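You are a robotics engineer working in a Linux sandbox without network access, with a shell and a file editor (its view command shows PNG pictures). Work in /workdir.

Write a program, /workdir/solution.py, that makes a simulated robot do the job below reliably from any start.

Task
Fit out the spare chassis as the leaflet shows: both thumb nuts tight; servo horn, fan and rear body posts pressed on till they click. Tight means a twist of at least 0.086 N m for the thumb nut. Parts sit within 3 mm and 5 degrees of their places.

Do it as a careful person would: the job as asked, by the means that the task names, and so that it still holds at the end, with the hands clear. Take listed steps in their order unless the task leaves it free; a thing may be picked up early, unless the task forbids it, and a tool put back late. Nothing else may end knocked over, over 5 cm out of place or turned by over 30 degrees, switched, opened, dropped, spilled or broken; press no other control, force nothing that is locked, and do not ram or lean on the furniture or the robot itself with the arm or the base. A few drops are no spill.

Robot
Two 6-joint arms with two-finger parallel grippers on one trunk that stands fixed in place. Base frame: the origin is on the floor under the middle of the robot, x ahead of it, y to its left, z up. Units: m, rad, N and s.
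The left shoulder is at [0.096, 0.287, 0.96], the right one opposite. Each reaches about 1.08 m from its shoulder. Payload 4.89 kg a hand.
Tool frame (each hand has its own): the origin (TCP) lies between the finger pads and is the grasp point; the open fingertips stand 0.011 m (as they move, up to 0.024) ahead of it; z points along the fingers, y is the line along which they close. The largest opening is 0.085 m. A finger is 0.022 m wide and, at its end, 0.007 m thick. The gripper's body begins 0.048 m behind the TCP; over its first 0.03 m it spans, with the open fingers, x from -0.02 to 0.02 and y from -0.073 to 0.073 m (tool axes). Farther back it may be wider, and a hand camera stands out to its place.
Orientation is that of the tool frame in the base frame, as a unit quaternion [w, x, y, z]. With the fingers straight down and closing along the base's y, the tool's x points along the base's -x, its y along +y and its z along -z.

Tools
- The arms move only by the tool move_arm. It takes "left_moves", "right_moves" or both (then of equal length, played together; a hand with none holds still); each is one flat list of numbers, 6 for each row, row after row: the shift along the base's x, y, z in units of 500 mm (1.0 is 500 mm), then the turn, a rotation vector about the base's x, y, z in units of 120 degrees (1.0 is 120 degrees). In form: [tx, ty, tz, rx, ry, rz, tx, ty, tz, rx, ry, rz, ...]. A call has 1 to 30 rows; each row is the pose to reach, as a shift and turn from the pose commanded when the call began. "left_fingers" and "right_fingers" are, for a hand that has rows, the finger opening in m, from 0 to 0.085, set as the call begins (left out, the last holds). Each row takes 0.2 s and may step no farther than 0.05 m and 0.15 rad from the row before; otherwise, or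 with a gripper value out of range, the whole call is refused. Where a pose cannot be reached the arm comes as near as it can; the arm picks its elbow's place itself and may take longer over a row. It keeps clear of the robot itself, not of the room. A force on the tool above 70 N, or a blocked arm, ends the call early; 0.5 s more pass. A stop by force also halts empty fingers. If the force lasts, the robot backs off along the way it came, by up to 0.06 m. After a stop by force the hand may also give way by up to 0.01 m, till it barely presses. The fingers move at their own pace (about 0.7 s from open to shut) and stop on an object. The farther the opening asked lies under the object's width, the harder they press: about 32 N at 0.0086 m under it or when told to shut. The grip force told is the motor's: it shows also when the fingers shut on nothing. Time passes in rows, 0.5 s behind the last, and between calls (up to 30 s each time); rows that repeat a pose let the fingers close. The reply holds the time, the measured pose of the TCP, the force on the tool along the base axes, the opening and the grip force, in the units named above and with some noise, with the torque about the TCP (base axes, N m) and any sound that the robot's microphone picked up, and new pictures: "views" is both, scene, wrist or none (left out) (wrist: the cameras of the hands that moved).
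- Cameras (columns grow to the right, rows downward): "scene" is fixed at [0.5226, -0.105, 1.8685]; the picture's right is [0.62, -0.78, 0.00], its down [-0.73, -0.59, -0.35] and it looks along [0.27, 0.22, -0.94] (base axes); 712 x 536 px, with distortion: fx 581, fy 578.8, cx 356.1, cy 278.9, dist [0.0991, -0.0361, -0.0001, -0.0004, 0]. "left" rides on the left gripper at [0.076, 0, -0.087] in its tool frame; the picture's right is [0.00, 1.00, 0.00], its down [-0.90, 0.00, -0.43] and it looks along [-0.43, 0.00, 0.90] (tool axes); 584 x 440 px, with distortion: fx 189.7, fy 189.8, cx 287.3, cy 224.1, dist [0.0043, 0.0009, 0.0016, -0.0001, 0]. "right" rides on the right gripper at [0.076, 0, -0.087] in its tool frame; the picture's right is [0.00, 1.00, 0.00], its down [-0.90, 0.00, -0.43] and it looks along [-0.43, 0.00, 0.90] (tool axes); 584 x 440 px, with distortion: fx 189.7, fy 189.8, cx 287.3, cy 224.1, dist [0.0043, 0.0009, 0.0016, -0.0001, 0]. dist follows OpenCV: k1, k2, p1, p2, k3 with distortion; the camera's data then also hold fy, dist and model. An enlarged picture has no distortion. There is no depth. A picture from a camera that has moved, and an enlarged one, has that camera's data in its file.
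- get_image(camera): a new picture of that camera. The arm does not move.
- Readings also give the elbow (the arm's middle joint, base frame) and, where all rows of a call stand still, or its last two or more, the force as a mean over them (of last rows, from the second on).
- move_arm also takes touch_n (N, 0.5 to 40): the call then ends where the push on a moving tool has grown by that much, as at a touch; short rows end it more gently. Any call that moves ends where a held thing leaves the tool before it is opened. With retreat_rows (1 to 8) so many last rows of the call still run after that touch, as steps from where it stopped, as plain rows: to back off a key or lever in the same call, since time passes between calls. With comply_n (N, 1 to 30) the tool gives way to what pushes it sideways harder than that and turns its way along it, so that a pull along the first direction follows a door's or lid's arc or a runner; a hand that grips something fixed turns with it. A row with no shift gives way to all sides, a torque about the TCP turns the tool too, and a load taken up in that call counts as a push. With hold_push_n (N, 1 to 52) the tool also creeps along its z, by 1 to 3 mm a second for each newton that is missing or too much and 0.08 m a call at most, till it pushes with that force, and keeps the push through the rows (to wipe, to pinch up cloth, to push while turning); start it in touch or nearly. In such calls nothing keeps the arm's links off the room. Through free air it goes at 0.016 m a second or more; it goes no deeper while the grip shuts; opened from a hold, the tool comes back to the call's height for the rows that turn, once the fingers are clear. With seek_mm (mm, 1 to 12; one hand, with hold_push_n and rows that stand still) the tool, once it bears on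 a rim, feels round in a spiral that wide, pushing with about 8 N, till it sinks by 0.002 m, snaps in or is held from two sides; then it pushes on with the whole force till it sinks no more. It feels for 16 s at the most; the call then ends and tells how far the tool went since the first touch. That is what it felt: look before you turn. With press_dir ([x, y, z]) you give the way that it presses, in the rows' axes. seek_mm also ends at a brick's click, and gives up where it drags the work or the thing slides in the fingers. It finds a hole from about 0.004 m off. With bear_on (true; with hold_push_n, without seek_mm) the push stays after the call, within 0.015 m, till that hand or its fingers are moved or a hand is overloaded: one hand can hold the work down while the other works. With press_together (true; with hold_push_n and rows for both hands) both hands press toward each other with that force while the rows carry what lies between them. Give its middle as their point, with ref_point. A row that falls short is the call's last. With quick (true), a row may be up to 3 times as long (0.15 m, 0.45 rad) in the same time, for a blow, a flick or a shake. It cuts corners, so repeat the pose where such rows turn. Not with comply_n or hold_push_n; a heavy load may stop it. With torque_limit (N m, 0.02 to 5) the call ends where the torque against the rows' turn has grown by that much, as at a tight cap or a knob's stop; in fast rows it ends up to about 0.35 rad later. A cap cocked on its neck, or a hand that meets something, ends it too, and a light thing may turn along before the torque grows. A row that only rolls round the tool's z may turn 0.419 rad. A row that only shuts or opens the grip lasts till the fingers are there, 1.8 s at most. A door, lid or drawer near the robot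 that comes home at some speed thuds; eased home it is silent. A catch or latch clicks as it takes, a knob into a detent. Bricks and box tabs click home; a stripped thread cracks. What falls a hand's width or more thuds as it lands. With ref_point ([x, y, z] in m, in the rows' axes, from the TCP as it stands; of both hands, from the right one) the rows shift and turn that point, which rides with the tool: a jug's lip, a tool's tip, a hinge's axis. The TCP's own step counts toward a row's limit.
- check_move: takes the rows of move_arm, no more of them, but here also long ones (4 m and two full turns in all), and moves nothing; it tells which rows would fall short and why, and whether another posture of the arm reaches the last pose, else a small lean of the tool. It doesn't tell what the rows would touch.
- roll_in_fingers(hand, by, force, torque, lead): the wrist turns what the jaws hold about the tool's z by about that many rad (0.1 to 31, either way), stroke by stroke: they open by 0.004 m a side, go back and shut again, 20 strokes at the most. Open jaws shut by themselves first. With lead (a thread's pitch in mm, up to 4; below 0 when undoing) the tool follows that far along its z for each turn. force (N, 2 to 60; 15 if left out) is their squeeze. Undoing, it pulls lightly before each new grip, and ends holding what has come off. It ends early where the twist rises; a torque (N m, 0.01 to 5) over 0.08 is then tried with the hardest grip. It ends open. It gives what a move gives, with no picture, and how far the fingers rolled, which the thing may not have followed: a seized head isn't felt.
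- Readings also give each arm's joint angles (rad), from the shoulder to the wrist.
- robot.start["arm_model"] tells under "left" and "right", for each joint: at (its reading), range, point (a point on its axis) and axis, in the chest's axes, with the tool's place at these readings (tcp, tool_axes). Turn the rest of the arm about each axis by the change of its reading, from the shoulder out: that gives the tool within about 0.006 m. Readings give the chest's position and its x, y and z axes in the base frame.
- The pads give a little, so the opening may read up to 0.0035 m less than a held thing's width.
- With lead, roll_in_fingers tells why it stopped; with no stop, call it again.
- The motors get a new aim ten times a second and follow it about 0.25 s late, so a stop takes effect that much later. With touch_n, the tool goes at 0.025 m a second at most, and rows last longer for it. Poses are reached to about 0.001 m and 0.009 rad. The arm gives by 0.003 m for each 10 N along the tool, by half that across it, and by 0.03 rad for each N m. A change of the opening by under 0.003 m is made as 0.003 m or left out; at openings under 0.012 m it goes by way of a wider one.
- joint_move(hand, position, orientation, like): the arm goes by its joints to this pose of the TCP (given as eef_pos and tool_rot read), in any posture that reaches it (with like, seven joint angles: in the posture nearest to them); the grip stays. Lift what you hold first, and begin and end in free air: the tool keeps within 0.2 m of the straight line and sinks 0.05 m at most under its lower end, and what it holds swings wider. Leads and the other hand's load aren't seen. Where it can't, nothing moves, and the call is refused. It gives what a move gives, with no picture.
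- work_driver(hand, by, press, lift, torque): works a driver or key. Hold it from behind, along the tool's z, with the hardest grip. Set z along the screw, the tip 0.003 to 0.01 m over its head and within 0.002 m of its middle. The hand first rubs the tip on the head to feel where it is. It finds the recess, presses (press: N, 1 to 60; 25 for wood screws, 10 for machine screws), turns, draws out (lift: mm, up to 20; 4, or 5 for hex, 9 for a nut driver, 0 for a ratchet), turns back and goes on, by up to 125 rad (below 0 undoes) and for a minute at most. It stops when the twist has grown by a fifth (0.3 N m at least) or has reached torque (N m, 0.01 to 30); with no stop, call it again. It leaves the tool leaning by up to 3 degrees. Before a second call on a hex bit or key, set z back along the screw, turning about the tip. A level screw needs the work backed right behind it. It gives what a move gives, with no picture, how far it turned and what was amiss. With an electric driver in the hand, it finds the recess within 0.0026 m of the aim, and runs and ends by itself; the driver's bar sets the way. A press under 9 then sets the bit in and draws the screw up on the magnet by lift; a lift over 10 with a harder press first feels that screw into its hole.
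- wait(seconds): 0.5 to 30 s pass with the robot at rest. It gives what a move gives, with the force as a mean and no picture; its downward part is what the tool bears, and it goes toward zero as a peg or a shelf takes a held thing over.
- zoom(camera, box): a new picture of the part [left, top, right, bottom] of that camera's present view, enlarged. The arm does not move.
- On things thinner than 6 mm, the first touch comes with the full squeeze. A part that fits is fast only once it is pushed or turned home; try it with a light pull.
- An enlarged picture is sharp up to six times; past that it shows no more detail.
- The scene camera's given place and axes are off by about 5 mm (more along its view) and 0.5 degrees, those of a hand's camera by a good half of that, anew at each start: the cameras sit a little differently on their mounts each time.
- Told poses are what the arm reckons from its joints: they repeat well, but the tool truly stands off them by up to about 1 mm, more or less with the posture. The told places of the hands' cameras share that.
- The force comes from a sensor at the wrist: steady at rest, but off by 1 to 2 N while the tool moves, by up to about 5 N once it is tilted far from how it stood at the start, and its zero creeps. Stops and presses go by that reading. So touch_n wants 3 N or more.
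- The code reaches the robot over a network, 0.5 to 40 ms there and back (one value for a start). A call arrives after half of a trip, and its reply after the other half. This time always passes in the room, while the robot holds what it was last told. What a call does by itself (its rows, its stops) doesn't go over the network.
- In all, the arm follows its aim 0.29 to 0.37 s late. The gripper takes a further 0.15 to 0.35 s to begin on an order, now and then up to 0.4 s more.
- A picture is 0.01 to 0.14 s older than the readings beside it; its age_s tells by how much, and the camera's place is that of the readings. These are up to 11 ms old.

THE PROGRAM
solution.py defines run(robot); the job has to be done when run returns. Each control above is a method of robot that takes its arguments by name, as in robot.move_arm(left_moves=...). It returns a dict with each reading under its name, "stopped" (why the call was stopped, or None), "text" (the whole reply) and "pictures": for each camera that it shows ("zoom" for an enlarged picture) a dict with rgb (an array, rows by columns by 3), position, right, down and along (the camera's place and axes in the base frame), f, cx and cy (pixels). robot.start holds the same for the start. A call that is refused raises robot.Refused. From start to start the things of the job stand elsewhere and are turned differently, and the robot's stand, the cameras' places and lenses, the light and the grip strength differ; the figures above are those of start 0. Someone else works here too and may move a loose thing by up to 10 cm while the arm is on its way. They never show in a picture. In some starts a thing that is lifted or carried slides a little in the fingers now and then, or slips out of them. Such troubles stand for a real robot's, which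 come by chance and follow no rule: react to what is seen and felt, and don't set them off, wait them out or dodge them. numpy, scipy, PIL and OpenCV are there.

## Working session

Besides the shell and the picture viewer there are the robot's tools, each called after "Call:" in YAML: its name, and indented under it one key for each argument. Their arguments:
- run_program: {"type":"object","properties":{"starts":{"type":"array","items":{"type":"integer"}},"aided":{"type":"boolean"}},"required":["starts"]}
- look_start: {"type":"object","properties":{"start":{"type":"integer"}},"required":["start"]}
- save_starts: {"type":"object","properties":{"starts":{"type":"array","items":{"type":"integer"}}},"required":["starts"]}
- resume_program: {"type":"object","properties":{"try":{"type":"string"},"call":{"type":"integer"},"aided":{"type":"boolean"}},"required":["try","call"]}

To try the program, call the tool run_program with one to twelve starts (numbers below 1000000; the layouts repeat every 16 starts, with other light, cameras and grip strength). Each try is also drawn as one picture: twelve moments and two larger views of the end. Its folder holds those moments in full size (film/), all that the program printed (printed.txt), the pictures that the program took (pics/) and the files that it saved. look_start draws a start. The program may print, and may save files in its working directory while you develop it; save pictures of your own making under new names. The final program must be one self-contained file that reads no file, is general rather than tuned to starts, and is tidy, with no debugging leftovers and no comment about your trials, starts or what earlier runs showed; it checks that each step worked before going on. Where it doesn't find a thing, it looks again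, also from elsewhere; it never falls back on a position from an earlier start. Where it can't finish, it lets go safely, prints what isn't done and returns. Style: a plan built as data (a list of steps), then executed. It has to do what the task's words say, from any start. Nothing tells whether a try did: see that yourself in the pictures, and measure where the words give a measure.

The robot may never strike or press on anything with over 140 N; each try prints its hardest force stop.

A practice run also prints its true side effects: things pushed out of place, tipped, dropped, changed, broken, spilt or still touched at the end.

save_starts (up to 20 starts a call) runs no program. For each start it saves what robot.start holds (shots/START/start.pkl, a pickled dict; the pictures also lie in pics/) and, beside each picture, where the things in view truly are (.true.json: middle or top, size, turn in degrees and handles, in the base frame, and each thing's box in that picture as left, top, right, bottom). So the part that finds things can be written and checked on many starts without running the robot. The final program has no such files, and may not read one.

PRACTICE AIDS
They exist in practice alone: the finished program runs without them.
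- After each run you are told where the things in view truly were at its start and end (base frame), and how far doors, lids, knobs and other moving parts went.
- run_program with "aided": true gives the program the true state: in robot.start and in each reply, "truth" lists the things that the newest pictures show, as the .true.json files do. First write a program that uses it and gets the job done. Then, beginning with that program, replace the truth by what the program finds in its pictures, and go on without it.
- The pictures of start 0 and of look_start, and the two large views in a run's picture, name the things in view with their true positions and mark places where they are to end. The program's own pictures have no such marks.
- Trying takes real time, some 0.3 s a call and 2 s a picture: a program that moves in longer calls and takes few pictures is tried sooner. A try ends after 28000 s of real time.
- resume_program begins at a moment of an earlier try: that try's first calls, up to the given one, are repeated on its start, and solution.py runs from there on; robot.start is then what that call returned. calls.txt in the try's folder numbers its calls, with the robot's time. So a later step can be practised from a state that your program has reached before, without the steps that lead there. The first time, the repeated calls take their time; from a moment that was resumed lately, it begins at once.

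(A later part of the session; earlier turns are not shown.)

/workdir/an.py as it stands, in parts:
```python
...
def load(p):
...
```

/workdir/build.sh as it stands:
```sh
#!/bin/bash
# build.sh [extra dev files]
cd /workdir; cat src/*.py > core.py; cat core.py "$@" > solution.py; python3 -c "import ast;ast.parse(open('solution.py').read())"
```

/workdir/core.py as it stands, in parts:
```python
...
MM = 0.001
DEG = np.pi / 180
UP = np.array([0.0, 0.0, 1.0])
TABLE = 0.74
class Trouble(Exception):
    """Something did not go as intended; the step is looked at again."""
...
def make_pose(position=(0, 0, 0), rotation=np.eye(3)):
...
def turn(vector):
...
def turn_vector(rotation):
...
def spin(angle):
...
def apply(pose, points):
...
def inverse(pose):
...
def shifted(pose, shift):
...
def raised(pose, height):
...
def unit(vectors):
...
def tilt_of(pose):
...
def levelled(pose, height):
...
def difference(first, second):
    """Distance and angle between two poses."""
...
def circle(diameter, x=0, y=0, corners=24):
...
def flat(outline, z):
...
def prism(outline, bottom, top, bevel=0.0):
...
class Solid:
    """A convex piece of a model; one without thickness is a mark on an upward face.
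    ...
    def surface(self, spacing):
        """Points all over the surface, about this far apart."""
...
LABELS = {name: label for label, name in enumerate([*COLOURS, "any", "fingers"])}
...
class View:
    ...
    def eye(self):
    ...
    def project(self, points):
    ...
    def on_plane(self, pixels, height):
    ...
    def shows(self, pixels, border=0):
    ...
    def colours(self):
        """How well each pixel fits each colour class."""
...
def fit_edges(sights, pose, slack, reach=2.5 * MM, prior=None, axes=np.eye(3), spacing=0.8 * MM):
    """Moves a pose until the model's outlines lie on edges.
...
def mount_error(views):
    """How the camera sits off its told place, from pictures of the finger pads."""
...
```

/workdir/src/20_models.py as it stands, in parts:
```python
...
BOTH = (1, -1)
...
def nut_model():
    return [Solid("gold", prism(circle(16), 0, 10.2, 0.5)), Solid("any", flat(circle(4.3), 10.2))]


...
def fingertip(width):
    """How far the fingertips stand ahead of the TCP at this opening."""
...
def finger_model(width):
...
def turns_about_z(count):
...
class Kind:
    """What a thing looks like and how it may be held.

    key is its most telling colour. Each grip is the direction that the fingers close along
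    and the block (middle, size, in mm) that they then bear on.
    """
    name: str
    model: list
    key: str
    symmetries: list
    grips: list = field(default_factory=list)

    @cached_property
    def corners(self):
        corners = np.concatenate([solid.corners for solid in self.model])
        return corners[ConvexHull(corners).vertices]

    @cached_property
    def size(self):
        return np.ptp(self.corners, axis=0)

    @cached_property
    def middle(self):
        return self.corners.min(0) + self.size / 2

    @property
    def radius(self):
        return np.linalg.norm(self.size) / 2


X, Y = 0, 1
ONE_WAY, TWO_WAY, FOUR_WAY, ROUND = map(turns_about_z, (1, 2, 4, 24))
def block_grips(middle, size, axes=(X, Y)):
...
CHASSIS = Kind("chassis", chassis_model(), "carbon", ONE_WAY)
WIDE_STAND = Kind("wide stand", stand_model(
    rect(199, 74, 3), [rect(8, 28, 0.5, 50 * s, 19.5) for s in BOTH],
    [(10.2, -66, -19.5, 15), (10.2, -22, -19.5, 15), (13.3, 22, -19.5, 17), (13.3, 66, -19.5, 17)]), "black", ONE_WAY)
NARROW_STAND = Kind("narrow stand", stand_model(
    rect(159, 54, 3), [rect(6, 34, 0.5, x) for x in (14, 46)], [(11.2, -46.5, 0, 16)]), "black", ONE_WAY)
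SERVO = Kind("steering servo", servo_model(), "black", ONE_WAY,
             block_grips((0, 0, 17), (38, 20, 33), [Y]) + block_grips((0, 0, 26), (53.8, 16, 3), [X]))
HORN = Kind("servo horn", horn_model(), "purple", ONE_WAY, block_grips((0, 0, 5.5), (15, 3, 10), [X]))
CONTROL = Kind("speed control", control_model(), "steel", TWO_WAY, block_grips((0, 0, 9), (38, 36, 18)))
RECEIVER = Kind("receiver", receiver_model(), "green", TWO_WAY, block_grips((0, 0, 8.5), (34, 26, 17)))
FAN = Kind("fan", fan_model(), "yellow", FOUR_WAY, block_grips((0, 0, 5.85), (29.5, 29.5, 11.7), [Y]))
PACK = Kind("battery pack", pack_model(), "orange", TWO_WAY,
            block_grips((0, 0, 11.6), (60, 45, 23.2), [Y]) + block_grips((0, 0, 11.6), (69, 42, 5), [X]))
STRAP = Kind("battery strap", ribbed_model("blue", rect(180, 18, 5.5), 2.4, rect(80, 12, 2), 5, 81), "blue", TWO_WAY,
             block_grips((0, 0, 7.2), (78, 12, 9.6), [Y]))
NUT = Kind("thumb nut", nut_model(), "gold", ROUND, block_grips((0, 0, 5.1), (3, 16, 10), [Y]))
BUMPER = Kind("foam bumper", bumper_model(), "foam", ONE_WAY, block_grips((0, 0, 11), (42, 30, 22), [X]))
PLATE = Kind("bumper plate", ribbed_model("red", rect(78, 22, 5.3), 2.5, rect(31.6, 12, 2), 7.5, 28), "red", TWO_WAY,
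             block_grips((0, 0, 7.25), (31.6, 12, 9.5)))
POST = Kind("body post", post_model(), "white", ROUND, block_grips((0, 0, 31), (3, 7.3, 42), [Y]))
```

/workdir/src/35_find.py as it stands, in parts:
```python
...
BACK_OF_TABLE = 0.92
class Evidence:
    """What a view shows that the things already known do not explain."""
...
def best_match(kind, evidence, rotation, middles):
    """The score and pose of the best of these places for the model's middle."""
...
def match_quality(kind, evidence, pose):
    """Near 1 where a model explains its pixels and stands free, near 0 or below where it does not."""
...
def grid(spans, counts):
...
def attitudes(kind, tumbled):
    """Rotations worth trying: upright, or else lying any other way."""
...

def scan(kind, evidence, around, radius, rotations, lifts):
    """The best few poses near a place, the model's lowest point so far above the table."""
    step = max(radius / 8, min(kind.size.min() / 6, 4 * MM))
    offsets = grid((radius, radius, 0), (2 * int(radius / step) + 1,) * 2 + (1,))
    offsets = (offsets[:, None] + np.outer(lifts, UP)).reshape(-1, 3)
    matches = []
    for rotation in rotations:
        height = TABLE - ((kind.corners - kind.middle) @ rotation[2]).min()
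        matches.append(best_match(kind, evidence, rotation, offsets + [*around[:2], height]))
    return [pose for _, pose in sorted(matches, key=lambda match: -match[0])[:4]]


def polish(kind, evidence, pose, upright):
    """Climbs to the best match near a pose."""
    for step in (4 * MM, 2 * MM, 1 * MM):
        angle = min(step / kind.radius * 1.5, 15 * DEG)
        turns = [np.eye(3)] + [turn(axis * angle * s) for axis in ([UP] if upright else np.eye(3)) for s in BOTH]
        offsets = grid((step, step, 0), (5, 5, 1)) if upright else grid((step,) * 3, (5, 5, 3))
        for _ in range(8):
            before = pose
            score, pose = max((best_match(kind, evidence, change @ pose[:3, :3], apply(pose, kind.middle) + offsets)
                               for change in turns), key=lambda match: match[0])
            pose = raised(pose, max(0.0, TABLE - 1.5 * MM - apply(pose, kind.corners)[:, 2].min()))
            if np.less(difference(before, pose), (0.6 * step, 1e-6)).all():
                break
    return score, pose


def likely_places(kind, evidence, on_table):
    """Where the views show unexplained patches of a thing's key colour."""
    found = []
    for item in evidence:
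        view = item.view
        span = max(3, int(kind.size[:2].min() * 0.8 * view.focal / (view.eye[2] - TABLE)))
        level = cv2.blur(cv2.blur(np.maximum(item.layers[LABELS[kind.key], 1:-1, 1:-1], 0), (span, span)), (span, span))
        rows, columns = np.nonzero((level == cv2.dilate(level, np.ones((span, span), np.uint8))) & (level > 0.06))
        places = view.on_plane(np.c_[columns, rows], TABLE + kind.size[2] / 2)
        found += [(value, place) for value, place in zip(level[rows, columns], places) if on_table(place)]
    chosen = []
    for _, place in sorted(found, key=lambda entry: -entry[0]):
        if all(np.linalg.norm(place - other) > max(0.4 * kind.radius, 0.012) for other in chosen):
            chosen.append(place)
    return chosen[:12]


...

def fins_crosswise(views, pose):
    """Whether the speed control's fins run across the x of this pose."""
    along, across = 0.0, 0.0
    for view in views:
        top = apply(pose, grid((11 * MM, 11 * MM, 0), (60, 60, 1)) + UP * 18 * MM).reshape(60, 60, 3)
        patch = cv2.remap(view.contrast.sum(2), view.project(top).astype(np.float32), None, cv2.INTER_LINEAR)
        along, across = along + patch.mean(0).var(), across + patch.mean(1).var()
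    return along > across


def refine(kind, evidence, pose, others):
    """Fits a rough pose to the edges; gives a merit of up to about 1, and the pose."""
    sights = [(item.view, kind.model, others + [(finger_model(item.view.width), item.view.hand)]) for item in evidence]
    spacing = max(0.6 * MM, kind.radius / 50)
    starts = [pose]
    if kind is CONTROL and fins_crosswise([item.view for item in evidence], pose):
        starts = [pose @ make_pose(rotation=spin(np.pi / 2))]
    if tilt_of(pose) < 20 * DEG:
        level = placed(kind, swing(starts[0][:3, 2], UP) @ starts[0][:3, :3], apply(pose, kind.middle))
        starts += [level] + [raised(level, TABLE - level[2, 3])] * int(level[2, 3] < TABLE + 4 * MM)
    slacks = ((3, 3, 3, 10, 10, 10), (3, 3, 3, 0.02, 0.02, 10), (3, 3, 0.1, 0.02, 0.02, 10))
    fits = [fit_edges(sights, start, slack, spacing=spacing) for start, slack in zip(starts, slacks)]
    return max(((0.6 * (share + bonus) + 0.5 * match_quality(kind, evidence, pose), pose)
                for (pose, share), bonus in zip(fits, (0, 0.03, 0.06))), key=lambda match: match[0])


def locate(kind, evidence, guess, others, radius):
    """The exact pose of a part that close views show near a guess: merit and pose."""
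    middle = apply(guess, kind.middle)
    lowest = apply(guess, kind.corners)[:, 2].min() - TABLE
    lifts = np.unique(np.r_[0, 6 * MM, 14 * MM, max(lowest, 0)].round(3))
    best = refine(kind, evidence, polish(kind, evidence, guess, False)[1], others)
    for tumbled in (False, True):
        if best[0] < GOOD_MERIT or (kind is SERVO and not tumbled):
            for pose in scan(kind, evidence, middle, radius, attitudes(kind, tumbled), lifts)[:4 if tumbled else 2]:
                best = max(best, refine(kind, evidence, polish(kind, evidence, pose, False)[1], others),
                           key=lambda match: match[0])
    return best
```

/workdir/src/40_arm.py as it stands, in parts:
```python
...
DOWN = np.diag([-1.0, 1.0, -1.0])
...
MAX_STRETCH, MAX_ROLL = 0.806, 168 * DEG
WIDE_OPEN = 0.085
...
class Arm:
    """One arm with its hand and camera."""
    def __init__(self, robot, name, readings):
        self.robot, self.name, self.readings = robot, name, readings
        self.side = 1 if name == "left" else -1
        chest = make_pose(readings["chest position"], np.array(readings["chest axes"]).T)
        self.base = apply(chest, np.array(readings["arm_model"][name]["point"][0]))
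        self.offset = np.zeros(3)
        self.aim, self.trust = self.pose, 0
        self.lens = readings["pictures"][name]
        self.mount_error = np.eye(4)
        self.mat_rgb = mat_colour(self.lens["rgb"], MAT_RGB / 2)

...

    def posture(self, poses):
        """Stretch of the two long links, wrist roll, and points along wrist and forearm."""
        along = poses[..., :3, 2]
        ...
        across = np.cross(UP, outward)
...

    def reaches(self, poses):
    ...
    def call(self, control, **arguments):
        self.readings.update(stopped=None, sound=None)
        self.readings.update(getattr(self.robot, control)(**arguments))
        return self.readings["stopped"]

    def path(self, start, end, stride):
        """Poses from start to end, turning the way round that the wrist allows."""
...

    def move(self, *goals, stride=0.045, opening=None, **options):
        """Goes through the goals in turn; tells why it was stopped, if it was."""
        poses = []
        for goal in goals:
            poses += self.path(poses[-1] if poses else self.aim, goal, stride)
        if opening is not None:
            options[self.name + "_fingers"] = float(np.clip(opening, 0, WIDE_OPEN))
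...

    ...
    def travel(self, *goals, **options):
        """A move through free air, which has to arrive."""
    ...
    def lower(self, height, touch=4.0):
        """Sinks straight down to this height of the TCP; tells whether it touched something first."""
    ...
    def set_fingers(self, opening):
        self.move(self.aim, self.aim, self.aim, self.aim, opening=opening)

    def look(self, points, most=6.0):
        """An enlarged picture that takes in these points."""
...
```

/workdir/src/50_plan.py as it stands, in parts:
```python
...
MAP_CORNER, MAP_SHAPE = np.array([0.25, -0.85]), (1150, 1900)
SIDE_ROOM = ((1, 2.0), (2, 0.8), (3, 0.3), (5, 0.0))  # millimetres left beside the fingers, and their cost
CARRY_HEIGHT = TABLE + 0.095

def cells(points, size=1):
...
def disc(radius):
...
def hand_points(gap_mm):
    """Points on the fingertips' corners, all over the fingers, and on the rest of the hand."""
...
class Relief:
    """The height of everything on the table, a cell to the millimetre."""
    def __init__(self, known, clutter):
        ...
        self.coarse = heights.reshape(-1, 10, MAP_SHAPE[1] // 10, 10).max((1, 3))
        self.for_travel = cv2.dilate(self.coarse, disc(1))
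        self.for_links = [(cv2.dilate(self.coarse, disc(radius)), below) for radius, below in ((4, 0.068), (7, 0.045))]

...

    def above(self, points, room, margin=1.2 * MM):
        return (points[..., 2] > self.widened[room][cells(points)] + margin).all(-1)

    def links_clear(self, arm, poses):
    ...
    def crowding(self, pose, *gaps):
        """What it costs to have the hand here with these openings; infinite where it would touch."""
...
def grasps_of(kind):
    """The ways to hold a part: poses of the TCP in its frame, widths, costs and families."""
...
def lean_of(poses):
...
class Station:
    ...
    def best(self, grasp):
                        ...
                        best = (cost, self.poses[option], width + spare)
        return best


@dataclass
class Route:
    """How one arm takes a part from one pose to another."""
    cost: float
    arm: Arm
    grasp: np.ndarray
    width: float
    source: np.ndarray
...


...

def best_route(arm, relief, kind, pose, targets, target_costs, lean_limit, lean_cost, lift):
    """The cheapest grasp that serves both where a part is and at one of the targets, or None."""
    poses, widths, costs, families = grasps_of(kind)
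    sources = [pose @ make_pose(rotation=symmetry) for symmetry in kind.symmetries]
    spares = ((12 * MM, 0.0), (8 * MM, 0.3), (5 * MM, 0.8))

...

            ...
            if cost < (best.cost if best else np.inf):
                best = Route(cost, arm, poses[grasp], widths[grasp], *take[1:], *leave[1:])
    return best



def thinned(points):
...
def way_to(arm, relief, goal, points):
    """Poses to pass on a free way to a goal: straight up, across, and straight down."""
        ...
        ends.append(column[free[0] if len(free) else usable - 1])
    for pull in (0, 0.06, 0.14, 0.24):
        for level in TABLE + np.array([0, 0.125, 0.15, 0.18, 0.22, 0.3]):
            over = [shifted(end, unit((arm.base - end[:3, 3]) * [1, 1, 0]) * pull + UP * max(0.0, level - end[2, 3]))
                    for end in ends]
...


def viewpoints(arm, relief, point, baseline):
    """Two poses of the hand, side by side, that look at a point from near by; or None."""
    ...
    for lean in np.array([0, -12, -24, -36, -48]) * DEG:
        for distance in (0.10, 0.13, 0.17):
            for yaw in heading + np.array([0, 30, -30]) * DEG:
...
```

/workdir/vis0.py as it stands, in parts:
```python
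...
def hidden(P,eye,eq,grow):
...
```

```bash
cd /workdir && mkdir -p old && cp -r src old/src_1 && python3 - <<'E'
def sub(p,a,b,n=1):
    s=open(p).read(); assert s.count(a)>=1,(p,a); open(p,'w').write(s.replace(a,b) if n==0 else s.replace(a,b,n))
# ---- models
p='src/20_models.py'
sub(p,'''    return [Solid("gold", prism(circle(16), 0, 10.2, 0.5)), Solid("any", flat(circle(4.3), 10.2))]''',
'''    return [Solid("gold", prism(circle(15.8), 0, 10.8, 0.6)), Solid("any", flat(circle(4.6), 10.8))]''')
sub(p,'block_grips((0, 0, 5.1), (3, 16, 10), [Y])','block_grips((0, 0, 5.4), (3, 16, 10), [Y])')
sub(p,'''    [(10.2, -66, -19.5, 15), (10.2, -22, -19.5, 15), (13.3, 22, -19.5, 17), (13.3, 66, -19.5, 17)]), "black", ONE_WAY)''',
'''    [(diameter, x, -19.5, top) for x in (-66, -22) for diameter, top in ((10.2, 14.5), (3, 19))]
    + [(13.3, x, -19.5, 17) for x in (22, 66)]), "black", ONE_WAY)''')
sub(p,'''    and the block (middle, size, in mm) that they then bear on.
''','''    and the block (middle, size, in mm) that they then bear on. squash is how far it gives in a grip.
''')
sub(p,'''    grips: list = field(default_factory=list)
''','''    grips: list = field(default_factory=list)
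    squash: float = 0.0
''')
sub(p,'block_grips((0, 0, 11), (42, 30, 22), [X]))','block_grips((0, 0, 11), (42, 30, 22), [X]), 9 * MM)')
# ---- finding
p='src/35_find.py'
s=open(p).read()
a=s.index('def scan(');b=s.index('def polish(')
s=s[:a]+'''def scan(kind, evidence, around, radius, rotations, rises):
    """The best few poses with the middle near a place: lying on the table, or so far above the place."""
    step = max(radius / 8, min(kind.size.min() / 6, 4 * MM))
    offsets = grid((radius, radius, 0), (2 * int(radius / step) + 1,) * 2 + (1,)) + around * [1, 1, 0]
    matches = []
    for rotation in rotations:
        lying = TABLE - ((kind.corners - kind.middle) @ rotation[2]).min()
        heights = [lying] + [around[2] + rise for rise in rises if around[2] + rise > lying + 2 * MM]
        matches.append(best_match(kind, evidence, rotation, (offsets[:, None] + np.outer(heights, UP)).reshape(-1, 3)))
    return [pose for _, pose in sorted(matches, key=lambda match: -match[0])[:4]]


'''+s[b:]
a=s.index('def likely_places(');b=s.index('def fins_crosswise(')
s=s[:a]+'''def key_patches(kind, item):
    """How much of a thing's key colour lies unexplained round each pixel, and the pixels where that peaks."""
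    span = max(3, int(kind.size[:2].min() * 0.8 * item.view.focal / (item.view.eye[2] - TABLE)))
    level = cv2.blur(cv2.blur(np.maximum(item.layers[LABELS[kind.key], 1:-1, 1:-1], 0), (span, span)), (span, span))
    peaks = np.argwhere((level == cv2.dilate(level, np.ones((span, span), np.uint8))) & (level > 0.05))
    return level, peaks[np.argsort(-level[tuple(peaks.T)])[:60], ::-1]


def likely_places(kind, evidence, on_table, ground):
    """Where the views agree on a patch of a thing's key colour, with something there for it to lie on."""
    levels, peaks = zip(*[key_patches(kind, item) for item in evidence])
    heights = TABLE + (kind.size.min() / 2 + np.arange(0, 0.08, 0.003) if kind.grips else kind.size[2:] / 2)
    found = []
    for item, pixels in zip(evidence, peaks):
        for pixel in pixels:
            ray = item.view.on_plane(np.tile(pixel, (len(heights), 1)), heights[:, None])
            hover = ray[:, 2] - ground(ray) - kind.size[2] / 2
            total, count = np.zeros((2, len(ray)))
            for other, level in zip(evidence, levels):
                spots = other.view.project(ray)
                columns, rows = np.clip(spots, 0, other.view.size - 1).astype(int).T
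                seen = other.view.shows(spots, -1) & ~other.hidden[rows, columns]
                total, count = total + seen * np.sqrt(level[rows, columns]), count + seen
            score = total / np.maximum(count, 1) - 0.5 * abs(hover) - (hover > 0.012)
            found.append((score.max(), ray[score.argmax()]))
    chosen = []
    for _, place in sorted(found, key=lambda entry: -entry[0]):
        if on_table(place) and all(np.linalg.norm(place - other) > max(0.4 * kind.radius, 0.012) for other in chosen):
            chosen.append(place)
    return chosen


def search(kind, evidence, places, tumbled):
    """The matches for a thing at these places, best first: quality and pose."""
    matches = [(-1.0, None)]
    for place in places:
        near = [item for item in evidence if item.view.shows(item.view.project(place), -20)]
        rises = np.array([-6, 0, 6] if len(near) > 1 else [0]) * MM if kind.grips else []
        pose = scan(kind, near, place, max(0.55 * kind.radius, 0.012), attitudes(kind, tumbled), rises)[0]
        if match_quality(kind, near, pose) > matches[0][0] - 0.3:
            pose = polish(kind, near, pose, not tumbled)[1]
            matches = sorted(matches + [(match_quality(kind, near, pose), pose)], key=lambda match: -match[0])
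    return [match for match in matches if match[0] > 0.05]


'''+s[b:]
s=s.replace('''    fits = [fit_edges(sights, start, slack, spacing=spacing) for start, slack in zip(starts, slacks)]
    return max(((0.6 * (share + bonus) + 0.5 * match_quality(kind, evidence, pose), pose)
                for (pose, share), bonus in zip(fits, (0, 0.03, 0.06))), key=lambda match: match[0])
''','''    fits = [fit_edges(sights, start, slack, spacing=spacing) for start, slack in zip(starts, slacks)]
    hardly_tilted = len(fits) > 1 and tilt_of(fits[0][0]) * kind.radius < 0.9 * MM
    return max(((0.6 * (share + bonus) + 0.5 * match_quality(kind, evidence, pose), pose)
                for (pose, share), bonus in zip(fits, (-0.15 * hardly_tilted, 0.03, 0.06))), key=lambda match: match[0])
''')
s=s.replace('''    middle = apply(guess, kind.middle)
    lowest = apply(guess, kind.corners)[:, 2].min() - TABLE
    lifts = np.unique(np.r_[0, 6 * MM, 14 * MM, max(lowest, 0)].round(3))
''','''    middle, rises = apply(guess, kind.middle), np.array([-7, 0, 7, 14]) * MM
''').replace('attitudes(kind, tumbled), lifts)[:4 if','attitudes(kind, tumbled), rises)[:4 if')
open(p,'w').write(s)
# ---- arm
p='src/40_arm.py'
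sub(p,'''        self.aim, self.trust = self.pose, 0
        self.lens''','''        self.aim, self.trust = self.pose, 0
        self.clicked = False
        self.lens''')
sub(p,'''    def posture(self, poses):''','''    @property
    def twist(self):
        """The torque against a clockwise turn, seen from above."""
        return self.readings[self.name + "_moment"][2]

    def posture(self, poses):''')
sub(p,'''        self.readings.update(stopped=None, sound=None)
        self.readings.update(getattr(self.robot, control)(**arguments))
        return self.readings["stopped"]
''','''        try:
            reply = getattr(self.robot, control)(**arguments)
        except self.robot.Refused as refusal:
            raise Trouble(f"the robot refused a call ({refusal})") from refusal
        self.readings.update(reply)
        self.clicked |= any(line.startswith("heard") and ("snap" in line or "click" in line)
                            for line in reply["text"].splitlines())
        return reply.get("stopped")
''')
sub(p,'''    def move(self, *goals, stride=0.045, opening=None, **options):
        """Goes through the goals in turn; tells why it was stopped, if it was."""
        poses = []
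        for goal in goals:
            poses += self.path(poses[-1] if poses else self.aim, goal, stride)
        if opening''','''    def move(self, *goals, stride=0.045, **options):
        """Goes through the goals in turn; tells why it was stopped, if it was."""
        poses = []
        for goal in goals:
            poses += self.path(poses[-1] if poses else self.aim, goal, stride)
        return self.play(poses, **options)

    def roll(self, angle, opening, shift=np.zeros(3), **options):
        """Sets the fingers, then turns the hand clockwise about its own axis."""
        shares = np.linspace(0, 1, int(abs(angle) / 0.39) + 2)
        return self.play([shifted(self.aim @ make_pose(rotation=spin(angle * share)), shift * share) for share in shares],
                         opening, **options)

    def play(self, poses, opening=None, **options):
        """Sends poses to the robot, one to a row."""
        if opening''')
sub(p,'''        self.move(self.aim, self.aim, self.aim, self.aim, opening=opening)
''','''        self.play([self.aim] * 2, opening)

    def press(self, push, **options):
        return self.play([self.aim] * 4, hold_push_n=push, press_dir=[0, 0, -1], **options)
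''')
# ---- planning
p='src/50_plan.py'
sub(p,'CARRY_HEIGHT = TABLE + 0.095','CARRY_HEIGHT = TABLE + 0.085')
sub(p,'self.for_travel = cv2.dilate(self.coarse, disc(1))','self.for_travel = np.maximum(cv2.dilate(self.coarse, disc(1)), TABLE + 0.033)')
sub(p,'''    def above(self, points''','''    def ground(self, points):
        return self.widened[5][cells(points)]

    def above(self, points''')
sub(p,'''    arm: Arm
    grasp: np.ndarray''','''    arm: Arm
    family: int
    grasp: np.ndarray''')
sub(p,'''def best_route(arm, relief, kind, pose, targets, target_costs, lean_limit, lean_cost, lift):
    """The cheapest grasp that serves both where a part is and at one of the targets, or None."""
    poses, widths, costs, families = grasps_of(kind)
    sources = [pose @ make_pose''','''def best_route(arm, relief, part, targets, target_costs, lean_limit, lean_cost, lift):
    """The cheapest grasp that serves both where a part is and at one of the targets, or None."""
    kind = part.kind
    poses, widths, costs, families = grasps_of(kind)
    costs = costs + 0.8 * sum(families == family for family in part.failed_grasps)
    sources = [part.pose @ make_pose''')
sub(p,'best = Route(cost, arm, poses[grasp]','best = Route(cost, arm, families[grasp], poses[grasp]')
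sub(p,'    return best\n\n\n\n','    return best\n\n\n')
sub(p,'''    for pull in (0, 0.06, 0.14, 0.24):
        for level in TABLE + np.array([0, 0.125, 0.15, 0.18, 0.22, 0.3]):
''','''    lowest = min(max(end[2, 3] for end in ends), TABLE + 0.125)
    for pull in (0, 0.06, 0.14, 0.24):
        for level in (lowest, *(TABLE + np.array([0.125, 0.15, 0.18, 0.22, 0.3]))):
''')
sub(p,'''def viewpoints(arm, relief, point, baseline):''','''def viewpoints(arm, relief, point, baseline, nearest):''')
sub(p,'for distance in (0.10, 0.13, 0.17):','for distance in nearest + np.array([0, 0.03, 0.07]):')
E
cat > src/60_bench.py <<'E'

# ---------------------------------------------------------------------------- the plan

@dataclass
class Step:
    """One part to fit: its place on the chassis (mm, degrees) and how it is made fast.

    entry is how far above its place it first meets what takes it, and proud how far above it
    may stand when the fingers let go; it then slides, or is screwed, the rest of the way. A part
    that sits on another names that one's kind as its base, and its place is in that one's frame.
    A nut's yaw is where the fingers begin each stroke, so as to pass the shock absorber.
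    """
    name: str
    kind: Kind
    position: tuple
    entry: float
    fastening: str = "rest"
    yaw: float = 0.0
    base: Kind = CHASSIS
    proud: float = 0.0

    @property
    def place(self):
        return make_pose(np.array(self.position) * MM, spin(self.yaw * DEG))


PLAN = [
    Step("steering servo", SERVO, (-66.1, 45, 3), 12),
    Step("servo horn", HORN, (-10, 0, 36.5), 4.5, "click", base=SERVO),
    Step("speed control", CONTROL, (32.2, 45, 3), 4),
    Step("receiver", RECEIVER, (-15, 45, 3), 4),
    Step("fan", FAN, (0, 0, 18), 3, "click", base=CONTROL),
    Step("front battery pack", PACK, (-36.2, -46.5, 3), 4),
    Step("rear battery pack", PACK, (36.2, -46.5, 3), 4),
    Step("battery strap", STRAP, (0, -46.5, 26), 12),
    Step("front thumb nut", NUT, (-81.1, -46.5, 28.5), 9.5, "screw", yaw=18, proud=5),
    Step("rear thumb nut", NUT, (81.1, -46.5, 28.5), 9.5, "screw", yaw=50, proud=5),
    Step("foam bumper", BUMPER, (-179.1, 0, 3), 69, "slide", proud=9),
    Step("bumper plate", PLATE, (-174.1, 0, 25), 47, yaw=90),
    Step("motor side body post", POST, (158.2, 27, 44), 10, "click"),
    Step("battery side body post", POST, (158.2, -27, 44), 10, "click"),
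]
SEARCH_ORDER = [CHASSIS, WIDE_STAND, NARROW_STAND, BUMPER, PACK, PACK, STRAP, PLATE, SERVO, CONTROL, RECEIVER,
                FAN, HORN, POST, POST, NUT, NUT]


# ---------------------------------------------------------------------------- what is where

@dataclass(eq=False)
class Thing:
    """pose is None while it is not known; step is set once it is in its place, held while it is in a hand."""
    kind: Kind
    pose: np.ndarray = None
    step: Step = None
    held: np.ndarray = None
    failed_grasps: list = field(default_factory=list)

    @property
    def middle(self):
        return apply(self.pose, self.kind.middle)

    def box(self, margin):
        """Points round the thing, for framing a picture."""
        return (apply(self.pose, self.kind.corners)[:, None] + grid((margin, margin, 0), (2, 2, 1))).reshape(-1, 3)

    def is_near(self, other):
        return np.linalg.norm(self.middle - other.middle) < self.kind.radius + other.kind.radius + 0.05

    def off_by(self, place):
        """Distance and angle from a place, whichever way round the thing may sit there."""
        if self.kind.symmetries is ROUND:
            return difference(self.pose, place)[0], tilt_of(inverse(place) @ self.pose)
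        return min((difference(self.pose, place @ make_pose(rotation=symmetry)) for symmetry in self.kind.symmetries),
                   key=lambda gap: gap[1])


def tipped(kind, rests, tips):
    """Poses that touch the table at upright resting poses, tipped in each of these ways."""
    return [rest @ make_pose(-UP * (kind.corners @ tip[2]).min(), tip) for rest in rests for tip in tips]


def cheapest(routes):
    return min(filter(None, routes), key=lambda route: route.cost, default=None)


class Bench:
    """The things on the table, as last seen."""

    def __init__(self):
        self.things = [Thing(kind) for kind in SEARCH_ORDER]
        self.chassis = self.things[0]
        self.mat = None
        self.clutter = np.full(np.array(MAP_SHAPE) // 10, TABLE, np.float32)

    def known(self, *without, near=None):
        """Placed models, from the lowest up; with near, only those about that thing."""
        things = [thing for thing in self.things
                  if thing.pose is not None and thing not in without and (near is None or thing.is_near(near))]
        things.sort(key=lambda thing: (bool(thing.kind.grips), thing.pose[2, 3]))
        return [(thing.kind.model, thing.pose) for thing in things]

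    def relief(self, *without):
        return Relief(self.known(*without), self.clutter)

    def on_table(self, place, margin=0.0):
        return cv2.pointPolygonTest(self.mat, (float(place[0]), float(place[1])), True) > margin

    def base_of(self, step):
        return next(thing for thing in self.things if thing.kind is step.base)

    def place_of(self, step):
        return self.base_of(step).pose @ step.place

    def riders(self, base):
        """The parts that have been fitted on a thing."""
        return [thing for thing in self.things if thing.step and (base is self.chassis or thing.step.base is base.kind)]

    def move(self, thing, pose):
        for rider in self.riders(thing):
            rider.pose = pose @ inverse(thing.pose) @ rider.pose
        thing.pose = pose

    def matches(self, thing, views, tumbled=False):
        """Where views show something like this thing, best first: quality and pose."""
        kind, unsure = thing.kind, [thing] + self.riders(thing)
        largest = 0.07 if kind.grips else 1 if kind is CHASSIS else 0.12
        evidence = [Evidence(view, self.known(*unsure), largest) for view in views]
        places = likely_places(kind, evidence, self.on_table, self.relief(*unsure).ground)
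        return search(kind, evidence, places[:5 if tumbled else 12], tumbled)

    def map_mat(self, views):
        places = []
        for view in views:
            teal = cv2.erode((view.colours[LABELS["mat"]] > 0.5).astype(np.uint8), np.ones((7, 7), np.uint8))
            places.append(view.on_plane(np.argwhere(teal)[::7, ::-1], TABLE)[:, :2])
        self.mat = cv2.convexHull(np.concatenate(places).astype(np.float32))

    def map_clutter(self, views):
        """Takes all the back of the table for a wall where no view shows it free."""
        places = np.moveaxis(np.indices(self.clutter.shape), 0, -1) * 10 * MM + MAP_CORNER + 5 * MM
        places = np.dstack([places, np.full(self.clutter.shape, TABLE)])
        free = places[..., 0] < BACK_OF_TABLE + 0.04
        for view in views:
            pixels = view.project(places)
            columns, rows = np.moveaxis(np.clip(pixels, 0, view.size - 1).astype(int), -1, 0)
            free |= view.shows(pixels) & ~Evidence(view, self.known(), 0.07).clutter[rows, columns]
        self.clutter[:] = np.where(free, TABLE, TABLE + 0.35)

    def resting_places(self, relief, kind, arms, towards):
        """Poses, upright on the bare mat, where one of the arms can take a part with the fingers straight down."""
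        spots = grid((0.16, 0.5, 0), (17, 51, 1)) + [0.78, 0.15, TABLE]
        spots = spots[[self.on_table(spot, kind.radius * 0.6 + 0.025) for spot in spots]]
        hands = np.array([make_pose(spot, DOWN) for spot in spots])
        spots = spots[np.min([arm.posture(hands)[0] for arm in arms], 0) < 0.76]
        footprint = grid((*kind.size[:2] / 2 + 0.022, 0), (13, 13, 1)) + kind.middle * [1, 1, 0]
        poses = []
        for rotation in turns_about_z(24):
            bare = spots[(relief.coarse[cells(spots[:, None] + footprint @ rotation.T, 10)] < TABLE + MM).all(1)]
            chosen = []
            for spot in bare[np.argsort(np.linalg.norm(bare - towards, axis=1))]:
                if len(chosen) < 14 and all(np.linalg.norm(spot - other) > 0.07 for other in chosen):
                    chosen.append(spot)
            poses += [make_pose(spot, rotation) for spot in chosen]
        return poses

    def place_aside(self, arm, part):
        """The nearest free spot where a held part can be put down just as it hangs in the hand."""
        relief, pose = self.relief(part), arm.pose @ part.held
        tip = levelled(pose, TABLE)[:3, :3].T @ pose[:3, :3]
        targets = tipped(part.kind, self.resting_places(relief, part.kind, [arm], pose[:3, 3]), [tip])
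        for target in sorted(targets, key=lambda target: np.dot(difference(target, pose), (1, 0.1))):
            hand = raised(target @ inverse(part.held), 0.01)
            if arm.reaches(hand) and relief.links_clear(arm, hand) and relief.crowding(hand, arm.width + 8 * MM) < np.inf:
                return target
        raise Trouble(f"there is no room to put the {part.kind.name} down")

    def route(self, arms, part, step):
        """The best way on for a part, and whether it leads to the part's place or to a stop on the mat."""
        kind, relief, place = part.kind, self.relief(part), self.place_of(step)
        places = [place @ make_pose(UP * step.proud * MM, symmetry) for symmetry in kind.symmetries]
        lean_limit = (50 if kind is POST else 16) * DEG
        lift = max(CARRY_HEIGHT - place[2, 3], (step.entry + 15) * MM)

        def direct(thing):
            return cheapest(best_route(arm, relief, thing, places, 0, lean_limit, 0.1, lift) for arm in arms)

        route = direct(part)
        if route:
            return route, True
        above = make_pose(place[:3, 3] + UP * lift, DOWN)
        finishers = [arm for arm in arms if arm.posture(above)[0] < MAX_STRETCH] or arms
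        rests = self.resting_places(relief, kind, finishers, (part.middle + place[:3, 3]) / 2)
        tilts = (0,) if tilt_of(part.pose) < 45 * DEG else (0, 15, 30) if tilt_of(part.pose) < 115 * DEG else (0, 15, 30, 90)
        for tilt in (88,) if kind is POST else tilts:
            tips = [turn(axis * s * tilt * DEG) for axis in np.eye(3)[:2] for s in BOTH][:4 if tilt else 1]
            for _ in range(3):
                targets = tipped(kind, rests, tips)
                costs = [2 * np.linalg.norm(target[:3, 3] - place[:3, 3]) for target in targets]
                route = targets and cheapest(best_route(arm, relief, part, targets, costs, 62 * DEG, 0.02, 0.09)
                                             for arm in arms)
                if not route:
                    break
                if (tilt and kind is not POST) or direct(Thing(kind, route.target)):
                    return route, False
                rests = [rest for rest in rests if difference(rest, route.target)[0] > 0.04]
        raise Trouble(f"there is no way to take the {kind.name}")

E
cat > src/70_job.py <<'E'

# ---------------------------------------------------------------------------- doing the job

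PARKING = {"right": make_pose((0.55, -0.5, 1.1), DOWN), "left": make_pose((0.55, 0.6, 1.1), DOWN)}
OVERVIEW = (("right", -0.22), ("left", 0.15), ("left", 0.52))
ATTEMPTS = 7
SQUEEZE = 9 * MM
SLIPS = [(slide * MM, swung * DEG) for slide in (0, 4) for swung in (0, 8, -8)]
PUSHES = (10, 16, 22, 30)
STROKE, MOST_STROKES = 68 * DEG, 60
NUT_LOOSE, NUT_LIGHT, NUT_FIRM = 22 * MM, 12 * MM, 0.0
SNUG, TIGHT_ENOUGH, TIGHT = 0.05, 0.11, 0.15


def round_about(point, reach):
    return grid((reach, reach, 0), (2, 2, 1)) + point


class Job:
    """The arms, what they know of the bench, and the moves that every step is made of."""

    def __init__(self, robot):
        self.readings = dict(robot.start)
        self.arms = {name: Arm(robot, name, self.readings) for name in PARKING}
        self.bench = Bench()
        self.active = None
        self.grip_width = 0.0
        self.chassis_lost = False

    # ------------------------------------------------------------------------ getting about

    def go(self, arm, goal, opening=None, load=None):
        """Takes a hand to a pose by a free way, with the other arm parked."""
        if self.active not in (None, arm):
            self.park()
        self.active = arm
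        gaps = {round(gap / MM) for gap in (arm.width, opening) if gap is not None}
        points = [part for gap in gaps for part in hand_points(gap)[1:]]
        if load:
            points += [apply(load.held, solid.surface(7 * MM)) for solid in load.kind.model if solid.has_body]
        way = way_to(arm, self.bench.relief(load), goal, thinned(np.concatenate(points)))
        if opening is not None and way[0][2, 3] > arm.aim[2, 3] + MM:
            arm.travel(way[0])
        arm.travel(*way, opening=opening)

    def park(self):
        if self.active:
            self.go(self.active, PARKING[self.active.name])
        self.active = None

    # ------------------------------------------------------------------------ looking

    def calibrate(self, arm):
        """Finds how the hand's camera sits, from its own finger pads."""
        views = []
        for opening in (0.06, 0.025):
            arm.set_fingers(opening)
            pads = np.concatenate([solid.corners for solid in finger_model(opening) if solid.exact])
            views.append(arm.look(apply(arm.pose, np.r_[pads + 8 * MM, pads - [8 * MM, 8 * MM, 0]])))
        arm.set_fingers(WIDE_OPEN)
        error, share = mount_error(views)
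        if share < 0.7:
            raise Trouble(f"the {arm.name} camera does not show its fingers")
        arm.mount_error = error

    def overview(self, aside=0.0):
        """Pictures of the whole table."""
        views = []
        for name, y in OVERVIEW:
            arm = self.arms[name]
            self.go(arm, make_pose((0.816 - abs(aside) / 2, y + aside, 1.073), DOWN), WIDE_OPEN)
            if np.array_equal(arm.mount_error, np.eye(4)):
                self.calibrate(arm)
            views.append(arm.look(grid((0.27, 0.3, 0), (2, 2, 1)) + [0.84, y, TABLE]))
        return views

    def survey(self):
        """Finds the chassis and, roughly, every other thing on the table."""
        bench = self.bench
        for aside in (0.0, 0.06, -0.06):
            try:
                views = self.overview(aside)
            except Trouble as trouble:
                print(f"Looking over the table: {trouble}.")
                continue
            bench.map_mat(views)
            for thing in bench.things:
                thing.pose = next((pose for _, pose in bench.matches(thing, views)), None)
            if bench.chassis.pose is not None and self.refit(bench.chassis, views, 6 * MM):
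                bench.map_clutter(views)
                return
        raise Trouble("the chassis was not found")

    def views_of(self, point, frame, baseline=np.eye(3)[1], distance=0.10):
        """Two pictures of a point from different sides, each taking in the frame; none where no arm gets there."""
        relief = self.bench.relief()
        for arm in sorted(self.arms.values(), key=lambda arm: np.linalg.norm(arm.base - point) - 0.1 * (arm is self.active)):
            pair = viewpoints(arm, relief, point, baseline, distance)
            if pair is not None:
                views = []
                for pose in sorted(pair, key=lambda pose: difference(pose, arm.aim)[0]):
                    self.go(arm, pose, WIDE_OPEN)
                    views.append(arm.look(frame))
                return views
        return []

    def inspect(self, part):
        """Looks at a part from near by to find just how it lies; tells whether it is there."""
        bench = self.bench
        longest = part.pose[:3, part.kind.size[:2].argmax()]
        baseline = unit(np.cross(UP, longest)) if abs(longest[2]) < 0.9 else np.eye(3)[1]
        views = self.views_of(part.middle, part.box(0.025), baseline)
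        if not views:
            return False
        for thing in bench.things:
            if not thing.kind.grips and thing.pose is not None and thing.is_near(part):
                self.refit(thing, views, 3 * MM)
        evidence = [Evidence(view, bench.known(part)) for view in views]
        merit, pose = locate(part.kind, evidence, part.pose, bench.known(part, near=part), 0.012)
        if merit > 0.65:
            part.pose = pose
        return merit > 0.65

    def guesses(self, part):
        """Poses where a part may be, from ever wider searches."""
        bench, last = self.bench, part.pose
        spots = [apply(bench.chassis.pose, np.array([x, 0, 0.02])) for x in (-0.09, 0.09)]
        if last is not None:
            yield last
            spots.insert(0, apply(last, part.kind.middle))
        searches = spots[:-2] + [0.0] + spots[-2:] + [0.09, -0.09]
        for where in searches:
            part.pose = None
            views = self.views_of(where, round_about(where, 0.13), distance=0.16) if np.ndim(where) else self.overview(where)
            if views:
                matches = bench.matches(part, views)
                if not matches or matches[0][0] < 0.5:
                    matches = sorted(matches + bench.matches(part, views, True), key=lambda match: -match[0])
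                yield from (pose for quality, pose in matches[:2] if quality > 0.15)

    def find(self, part):
        """Makes sure where a loose part is, searching for it if need be."""
        for part.pose in self.guesses(part):
            if self.inspect(part):
                return
        part.pose = None
        raise Trouble(f"the {part.kind.name} was not found")

    def find_chassis(self):
        for aside in (0.0, 0.06, -0.06):
            views = self.overview(aside)
            for _, pose in self.bench.matches(self.bench.chassis, views)[:2]:
                self.bench.move(self.bench.chassis, pose)
                if self.refit(self.bench.chassis, views, 6 * MM):
                    self.chassis_lost = False
                    return
        raise Trouble("the chassis was not found")

    def sight(self, view, thing):
        """A thing in a view, with what may hide it there."""
        return view, thing.kind.model, self.bench.known(thing, near=thing) + [(finger_model(view.width), view.hand)]

    def refit(self, thing, views, reach):
        """Follows a thing that stands flat on the table and may have shifted a little; tells whether it was seen."""
        pose, share = fit_edges([self.sight(view, thing) for view in views], thing.pose, (3, 3, 0.3, 0.05, 0.05, 0.5),
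                                reach, levelled(thing.pose, TABLE))
        if share > 0.5:
            self.bench.move(thing, pose)
        return share > 0.5

    def follow_chassis(self, view):
        self.chassis_lost = not any(self.refit(self.bench.chassis, [view], reach * MM) for reach in (3, 8))
        if self.chassis_lost:
            raise Trouble("the chassis is not where it was")

    def follow_held(self, view, part):
        """Finds how the part sits in the fingers, where it may have slid or swung; tells whether it was seen."""
        part.pose = expected = view.hand @ part.held
        sights, axes = [self.sight(view, part)], view.hand[:3, :3]
        pose, share = fit_edges(sights, expected, (0.7, 0.2, 0.25, 0.2, 0.4, 0.3), 2 * MM, axes=axes)
        pinch = apply(view.hand, UP * (fingertip(view.width) - 5 * MM))
        for slide, swung in SLIPS:
            start = make_pose(pinch - UP * slide, turn(axes[:, 1] * swung)) @ shifted(expected, -pinch)
            other = fit_edges(sights, start, (2, 0.2, 3, 0.2, 5, 0.3), axes=axes)
            if other[1] - 0.08 > share:
                pose, share = other[0], other[1] - 0.08
        if share > 0.4:
            part.pose, part.held = pose, inverse(view.hand) @ pose
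        return share > 0.4

    # ------------------------------------------------------------------------ handling

    def pick(self, part, route):
        arm, kind = route.arm, part.kind
        part.pose = route.source
        hand = part.pose @ route.grasp
        back = unit(UP - hand[:3, 1] * hand[2, 1])
        self.go(arm, shifted(hand, back * 0.05), route.opening)
        view = arm.look(part.box(0.01))
        pose, share = fit_edges([self.sight(view, part)], part.pose, (2, 2, 0.2, 0.3, 0.3, 2))
        if share < 0.45:
            raise Trouble(f"the {kind.name} is no longer where it was")
        part.pose, hand = pose, pose @ route.grasp
        arm.travel(shifted(hand, back * 0.035))
        if arm.move(hand, stride=5 * MM, touch_n=4) and arm.pose[2, 3] > hand[2, 3] + 1.5 * MM:
            raise Trouble(f"the fingers met something on the way to the {kind.name}")
        held = inverse(arm.pose) @ part.pose
        held[1, 3] = inverse(route.grasp)[1, 3]
        asked = max(0.0, route.width - kind.squash / 2 - SQUEEZE)
        arm.set_fingers(asked)
        if not max(asked + MM, route.width - kind.squash - 4 * MM) < arm.width < route.width + 2 * MM:
            arm.set_fingers(max(route.opening, arm.width + 5 * MM))
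            raise Trouble(f"the fingers did not close on the {kind.name}")
        part.held, self.grip_width = held, arm.width
        arm.travel(raised(arm.aim, 0.015), stride=5 * MM)

    def still_held(self, arm):
        return arm.width > self.grip_width - 1.5 * MM

    def carry(self, arm, part, pose):
        """Brings a held part to a pose."""
        self.go(arm, pose @ inverse(part.held), load=part)
        if not self.still_held(arm):
            raise Trouble(f"the {part.kind.name} slipped out of the fingers")

    def let_go(self, arm, part, opening):
        part.pose, part.held = arm.pose @ part.held, None
        arm.set_fingers(opening)
        arm.travel(raised(arm.aim, 0.035), stride=0.015)

    def set_down(self, arm, part, target, opening):
        """Leaves a part on the mat, to take it again another way."""
        self.carry(arm, part, raised(target, 0.03))
        self.follow_held(arm.look(apply(arm.pose @ part.held, part.kind.corners), 3), part)
        hand = target @ inverse(part.held)
        if arm.reaches(hand) and lean_of(hand) < 65 * DEG:
            arm.travel(raised(hand, 0.022))
        arm.lower(arm.pose[2, 3] - apply(arm.pose @ part.held, part.kind.corners)[:, 2].min() + TABLE - 3 * MM, 3)
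        self.let_go(arm, part, opening)

    def line_up(self, arm, part, step, turned, first_height):
        """Brings a held part right over its place, looking at both on the way down."""
        bench, height = self.bench, (step.entry + 7) * MM
        self.carry(arm, part, raised(bench.place_of(step) @ turned, first_height))
        for _ in range(4):
            part.pose = arm.pose @ part.held
            view = arm.look(np.r_[part.box(0.004), round_about(bench.place_of(step)[:3, 3], 0.06)])
            if not (self.still_held(arm) and self.follow_held(view, part)):
                raise Trouble(f"the {part.kind.name} is not in the fingers as it was")
            self.follow_chassis(view)
            if step.base is not CHASSIS:
                base = bench.base_of(step)
                base.pose = fit_edges([self.sight(view, base)], base.pose, (1, 1, 0.2, 0.2, 0.2, 1.5))[0]
            hand = bench.place_of(step) @ turned @ inverse(part.held)
            if not arm.reaches(hand) or bench.relief(part).crowding(raised(hand, (step.proud + 1.5) * MM), arm.width) == np.inf:
                raise Trouble(f"the fingers have no room as they now hold the {part.kind.name}")
            arm.travel(raised(hand, height))
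            if np.less(difference(view.hand, raised(hand, height)), (0.004, 0.03)).all():
                return
        raise Trouble(f"the {part.kind.name} could not be lined up")

    def height_left(self, arm, part, step):
        return (arm.pose @ part.held)[2, 3] - self.bench.place_of(step)[2, 3]

    def seat(self, arm, part, step, feel):
        """Lowers a part into its place, feeling round for the way in if asked to; tells whether it went home."""
        def home():
            return arm.clicked if step.fastening == "click" else self.height_left(arm, part, step) < (step.proud + 1.8) * MM

        arm.clicked = False
        bottom = arm.pose[2, 3] - self.height_left(arm, part, step) + (step.proud if step.fastening == "slide" else -2) * MM
        arm.lower(bottom)
        if feel and not home() and self.height_left(arm, part, step) > (step.entry - 2) * MM:
            arm.press(8, seek_mm=3)
        if step.fastening == "click":
            for push in PUSHES:
                if not home() and self.still_held(arm):
                    arm.press(push)
        elif not home():
            arm.lower(bottom, 9)
        return home()

    def put_in_place(self, part, route, step):
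        arm, bench = route.arm, self.bench
        turned = make_pose(rotation=bench.place_of(step)[:3, :3].T @ route.target[:3, :3])
        height = max(CARRY_HEIGHT - bench.place_of(step)[2, 3], (step.entry + 15) * MM)
        for feel in (False, False, True, True):
            self.line_up(arm, part, step, turned, height)
            if self.seat(arm, part, step, feel):
                self.let_go(arm, part, route.release)
                return
            height = (step.entry + 7) * MM
            arm.travel(raised(arm.aim, height - self.height_left(arm, part, step) + 5 * MM), stride=5 * MM)
        raise Trouble(f"the {part.kind.name} does not go into its place")

    def confirm(self, part, step, height=0.0):
        """Checks in pictures that a part that was let go sits this far above its place."""
        bench = self.bench

        def in_place():
            return np.less(part.off_by(raised(bench.place_of(step), height)), (2.2 * MM, 4 * DEG)).all()

        part.step, part.pose = step, levelled(part.pose, bench.place_of(step)[2, 3] + height)
        view = self.active.look(np.r_[part.box(0.004), round_about(part.middle, 0.05)])
        self.refit(bench.chassis, [view], 3 * MM)
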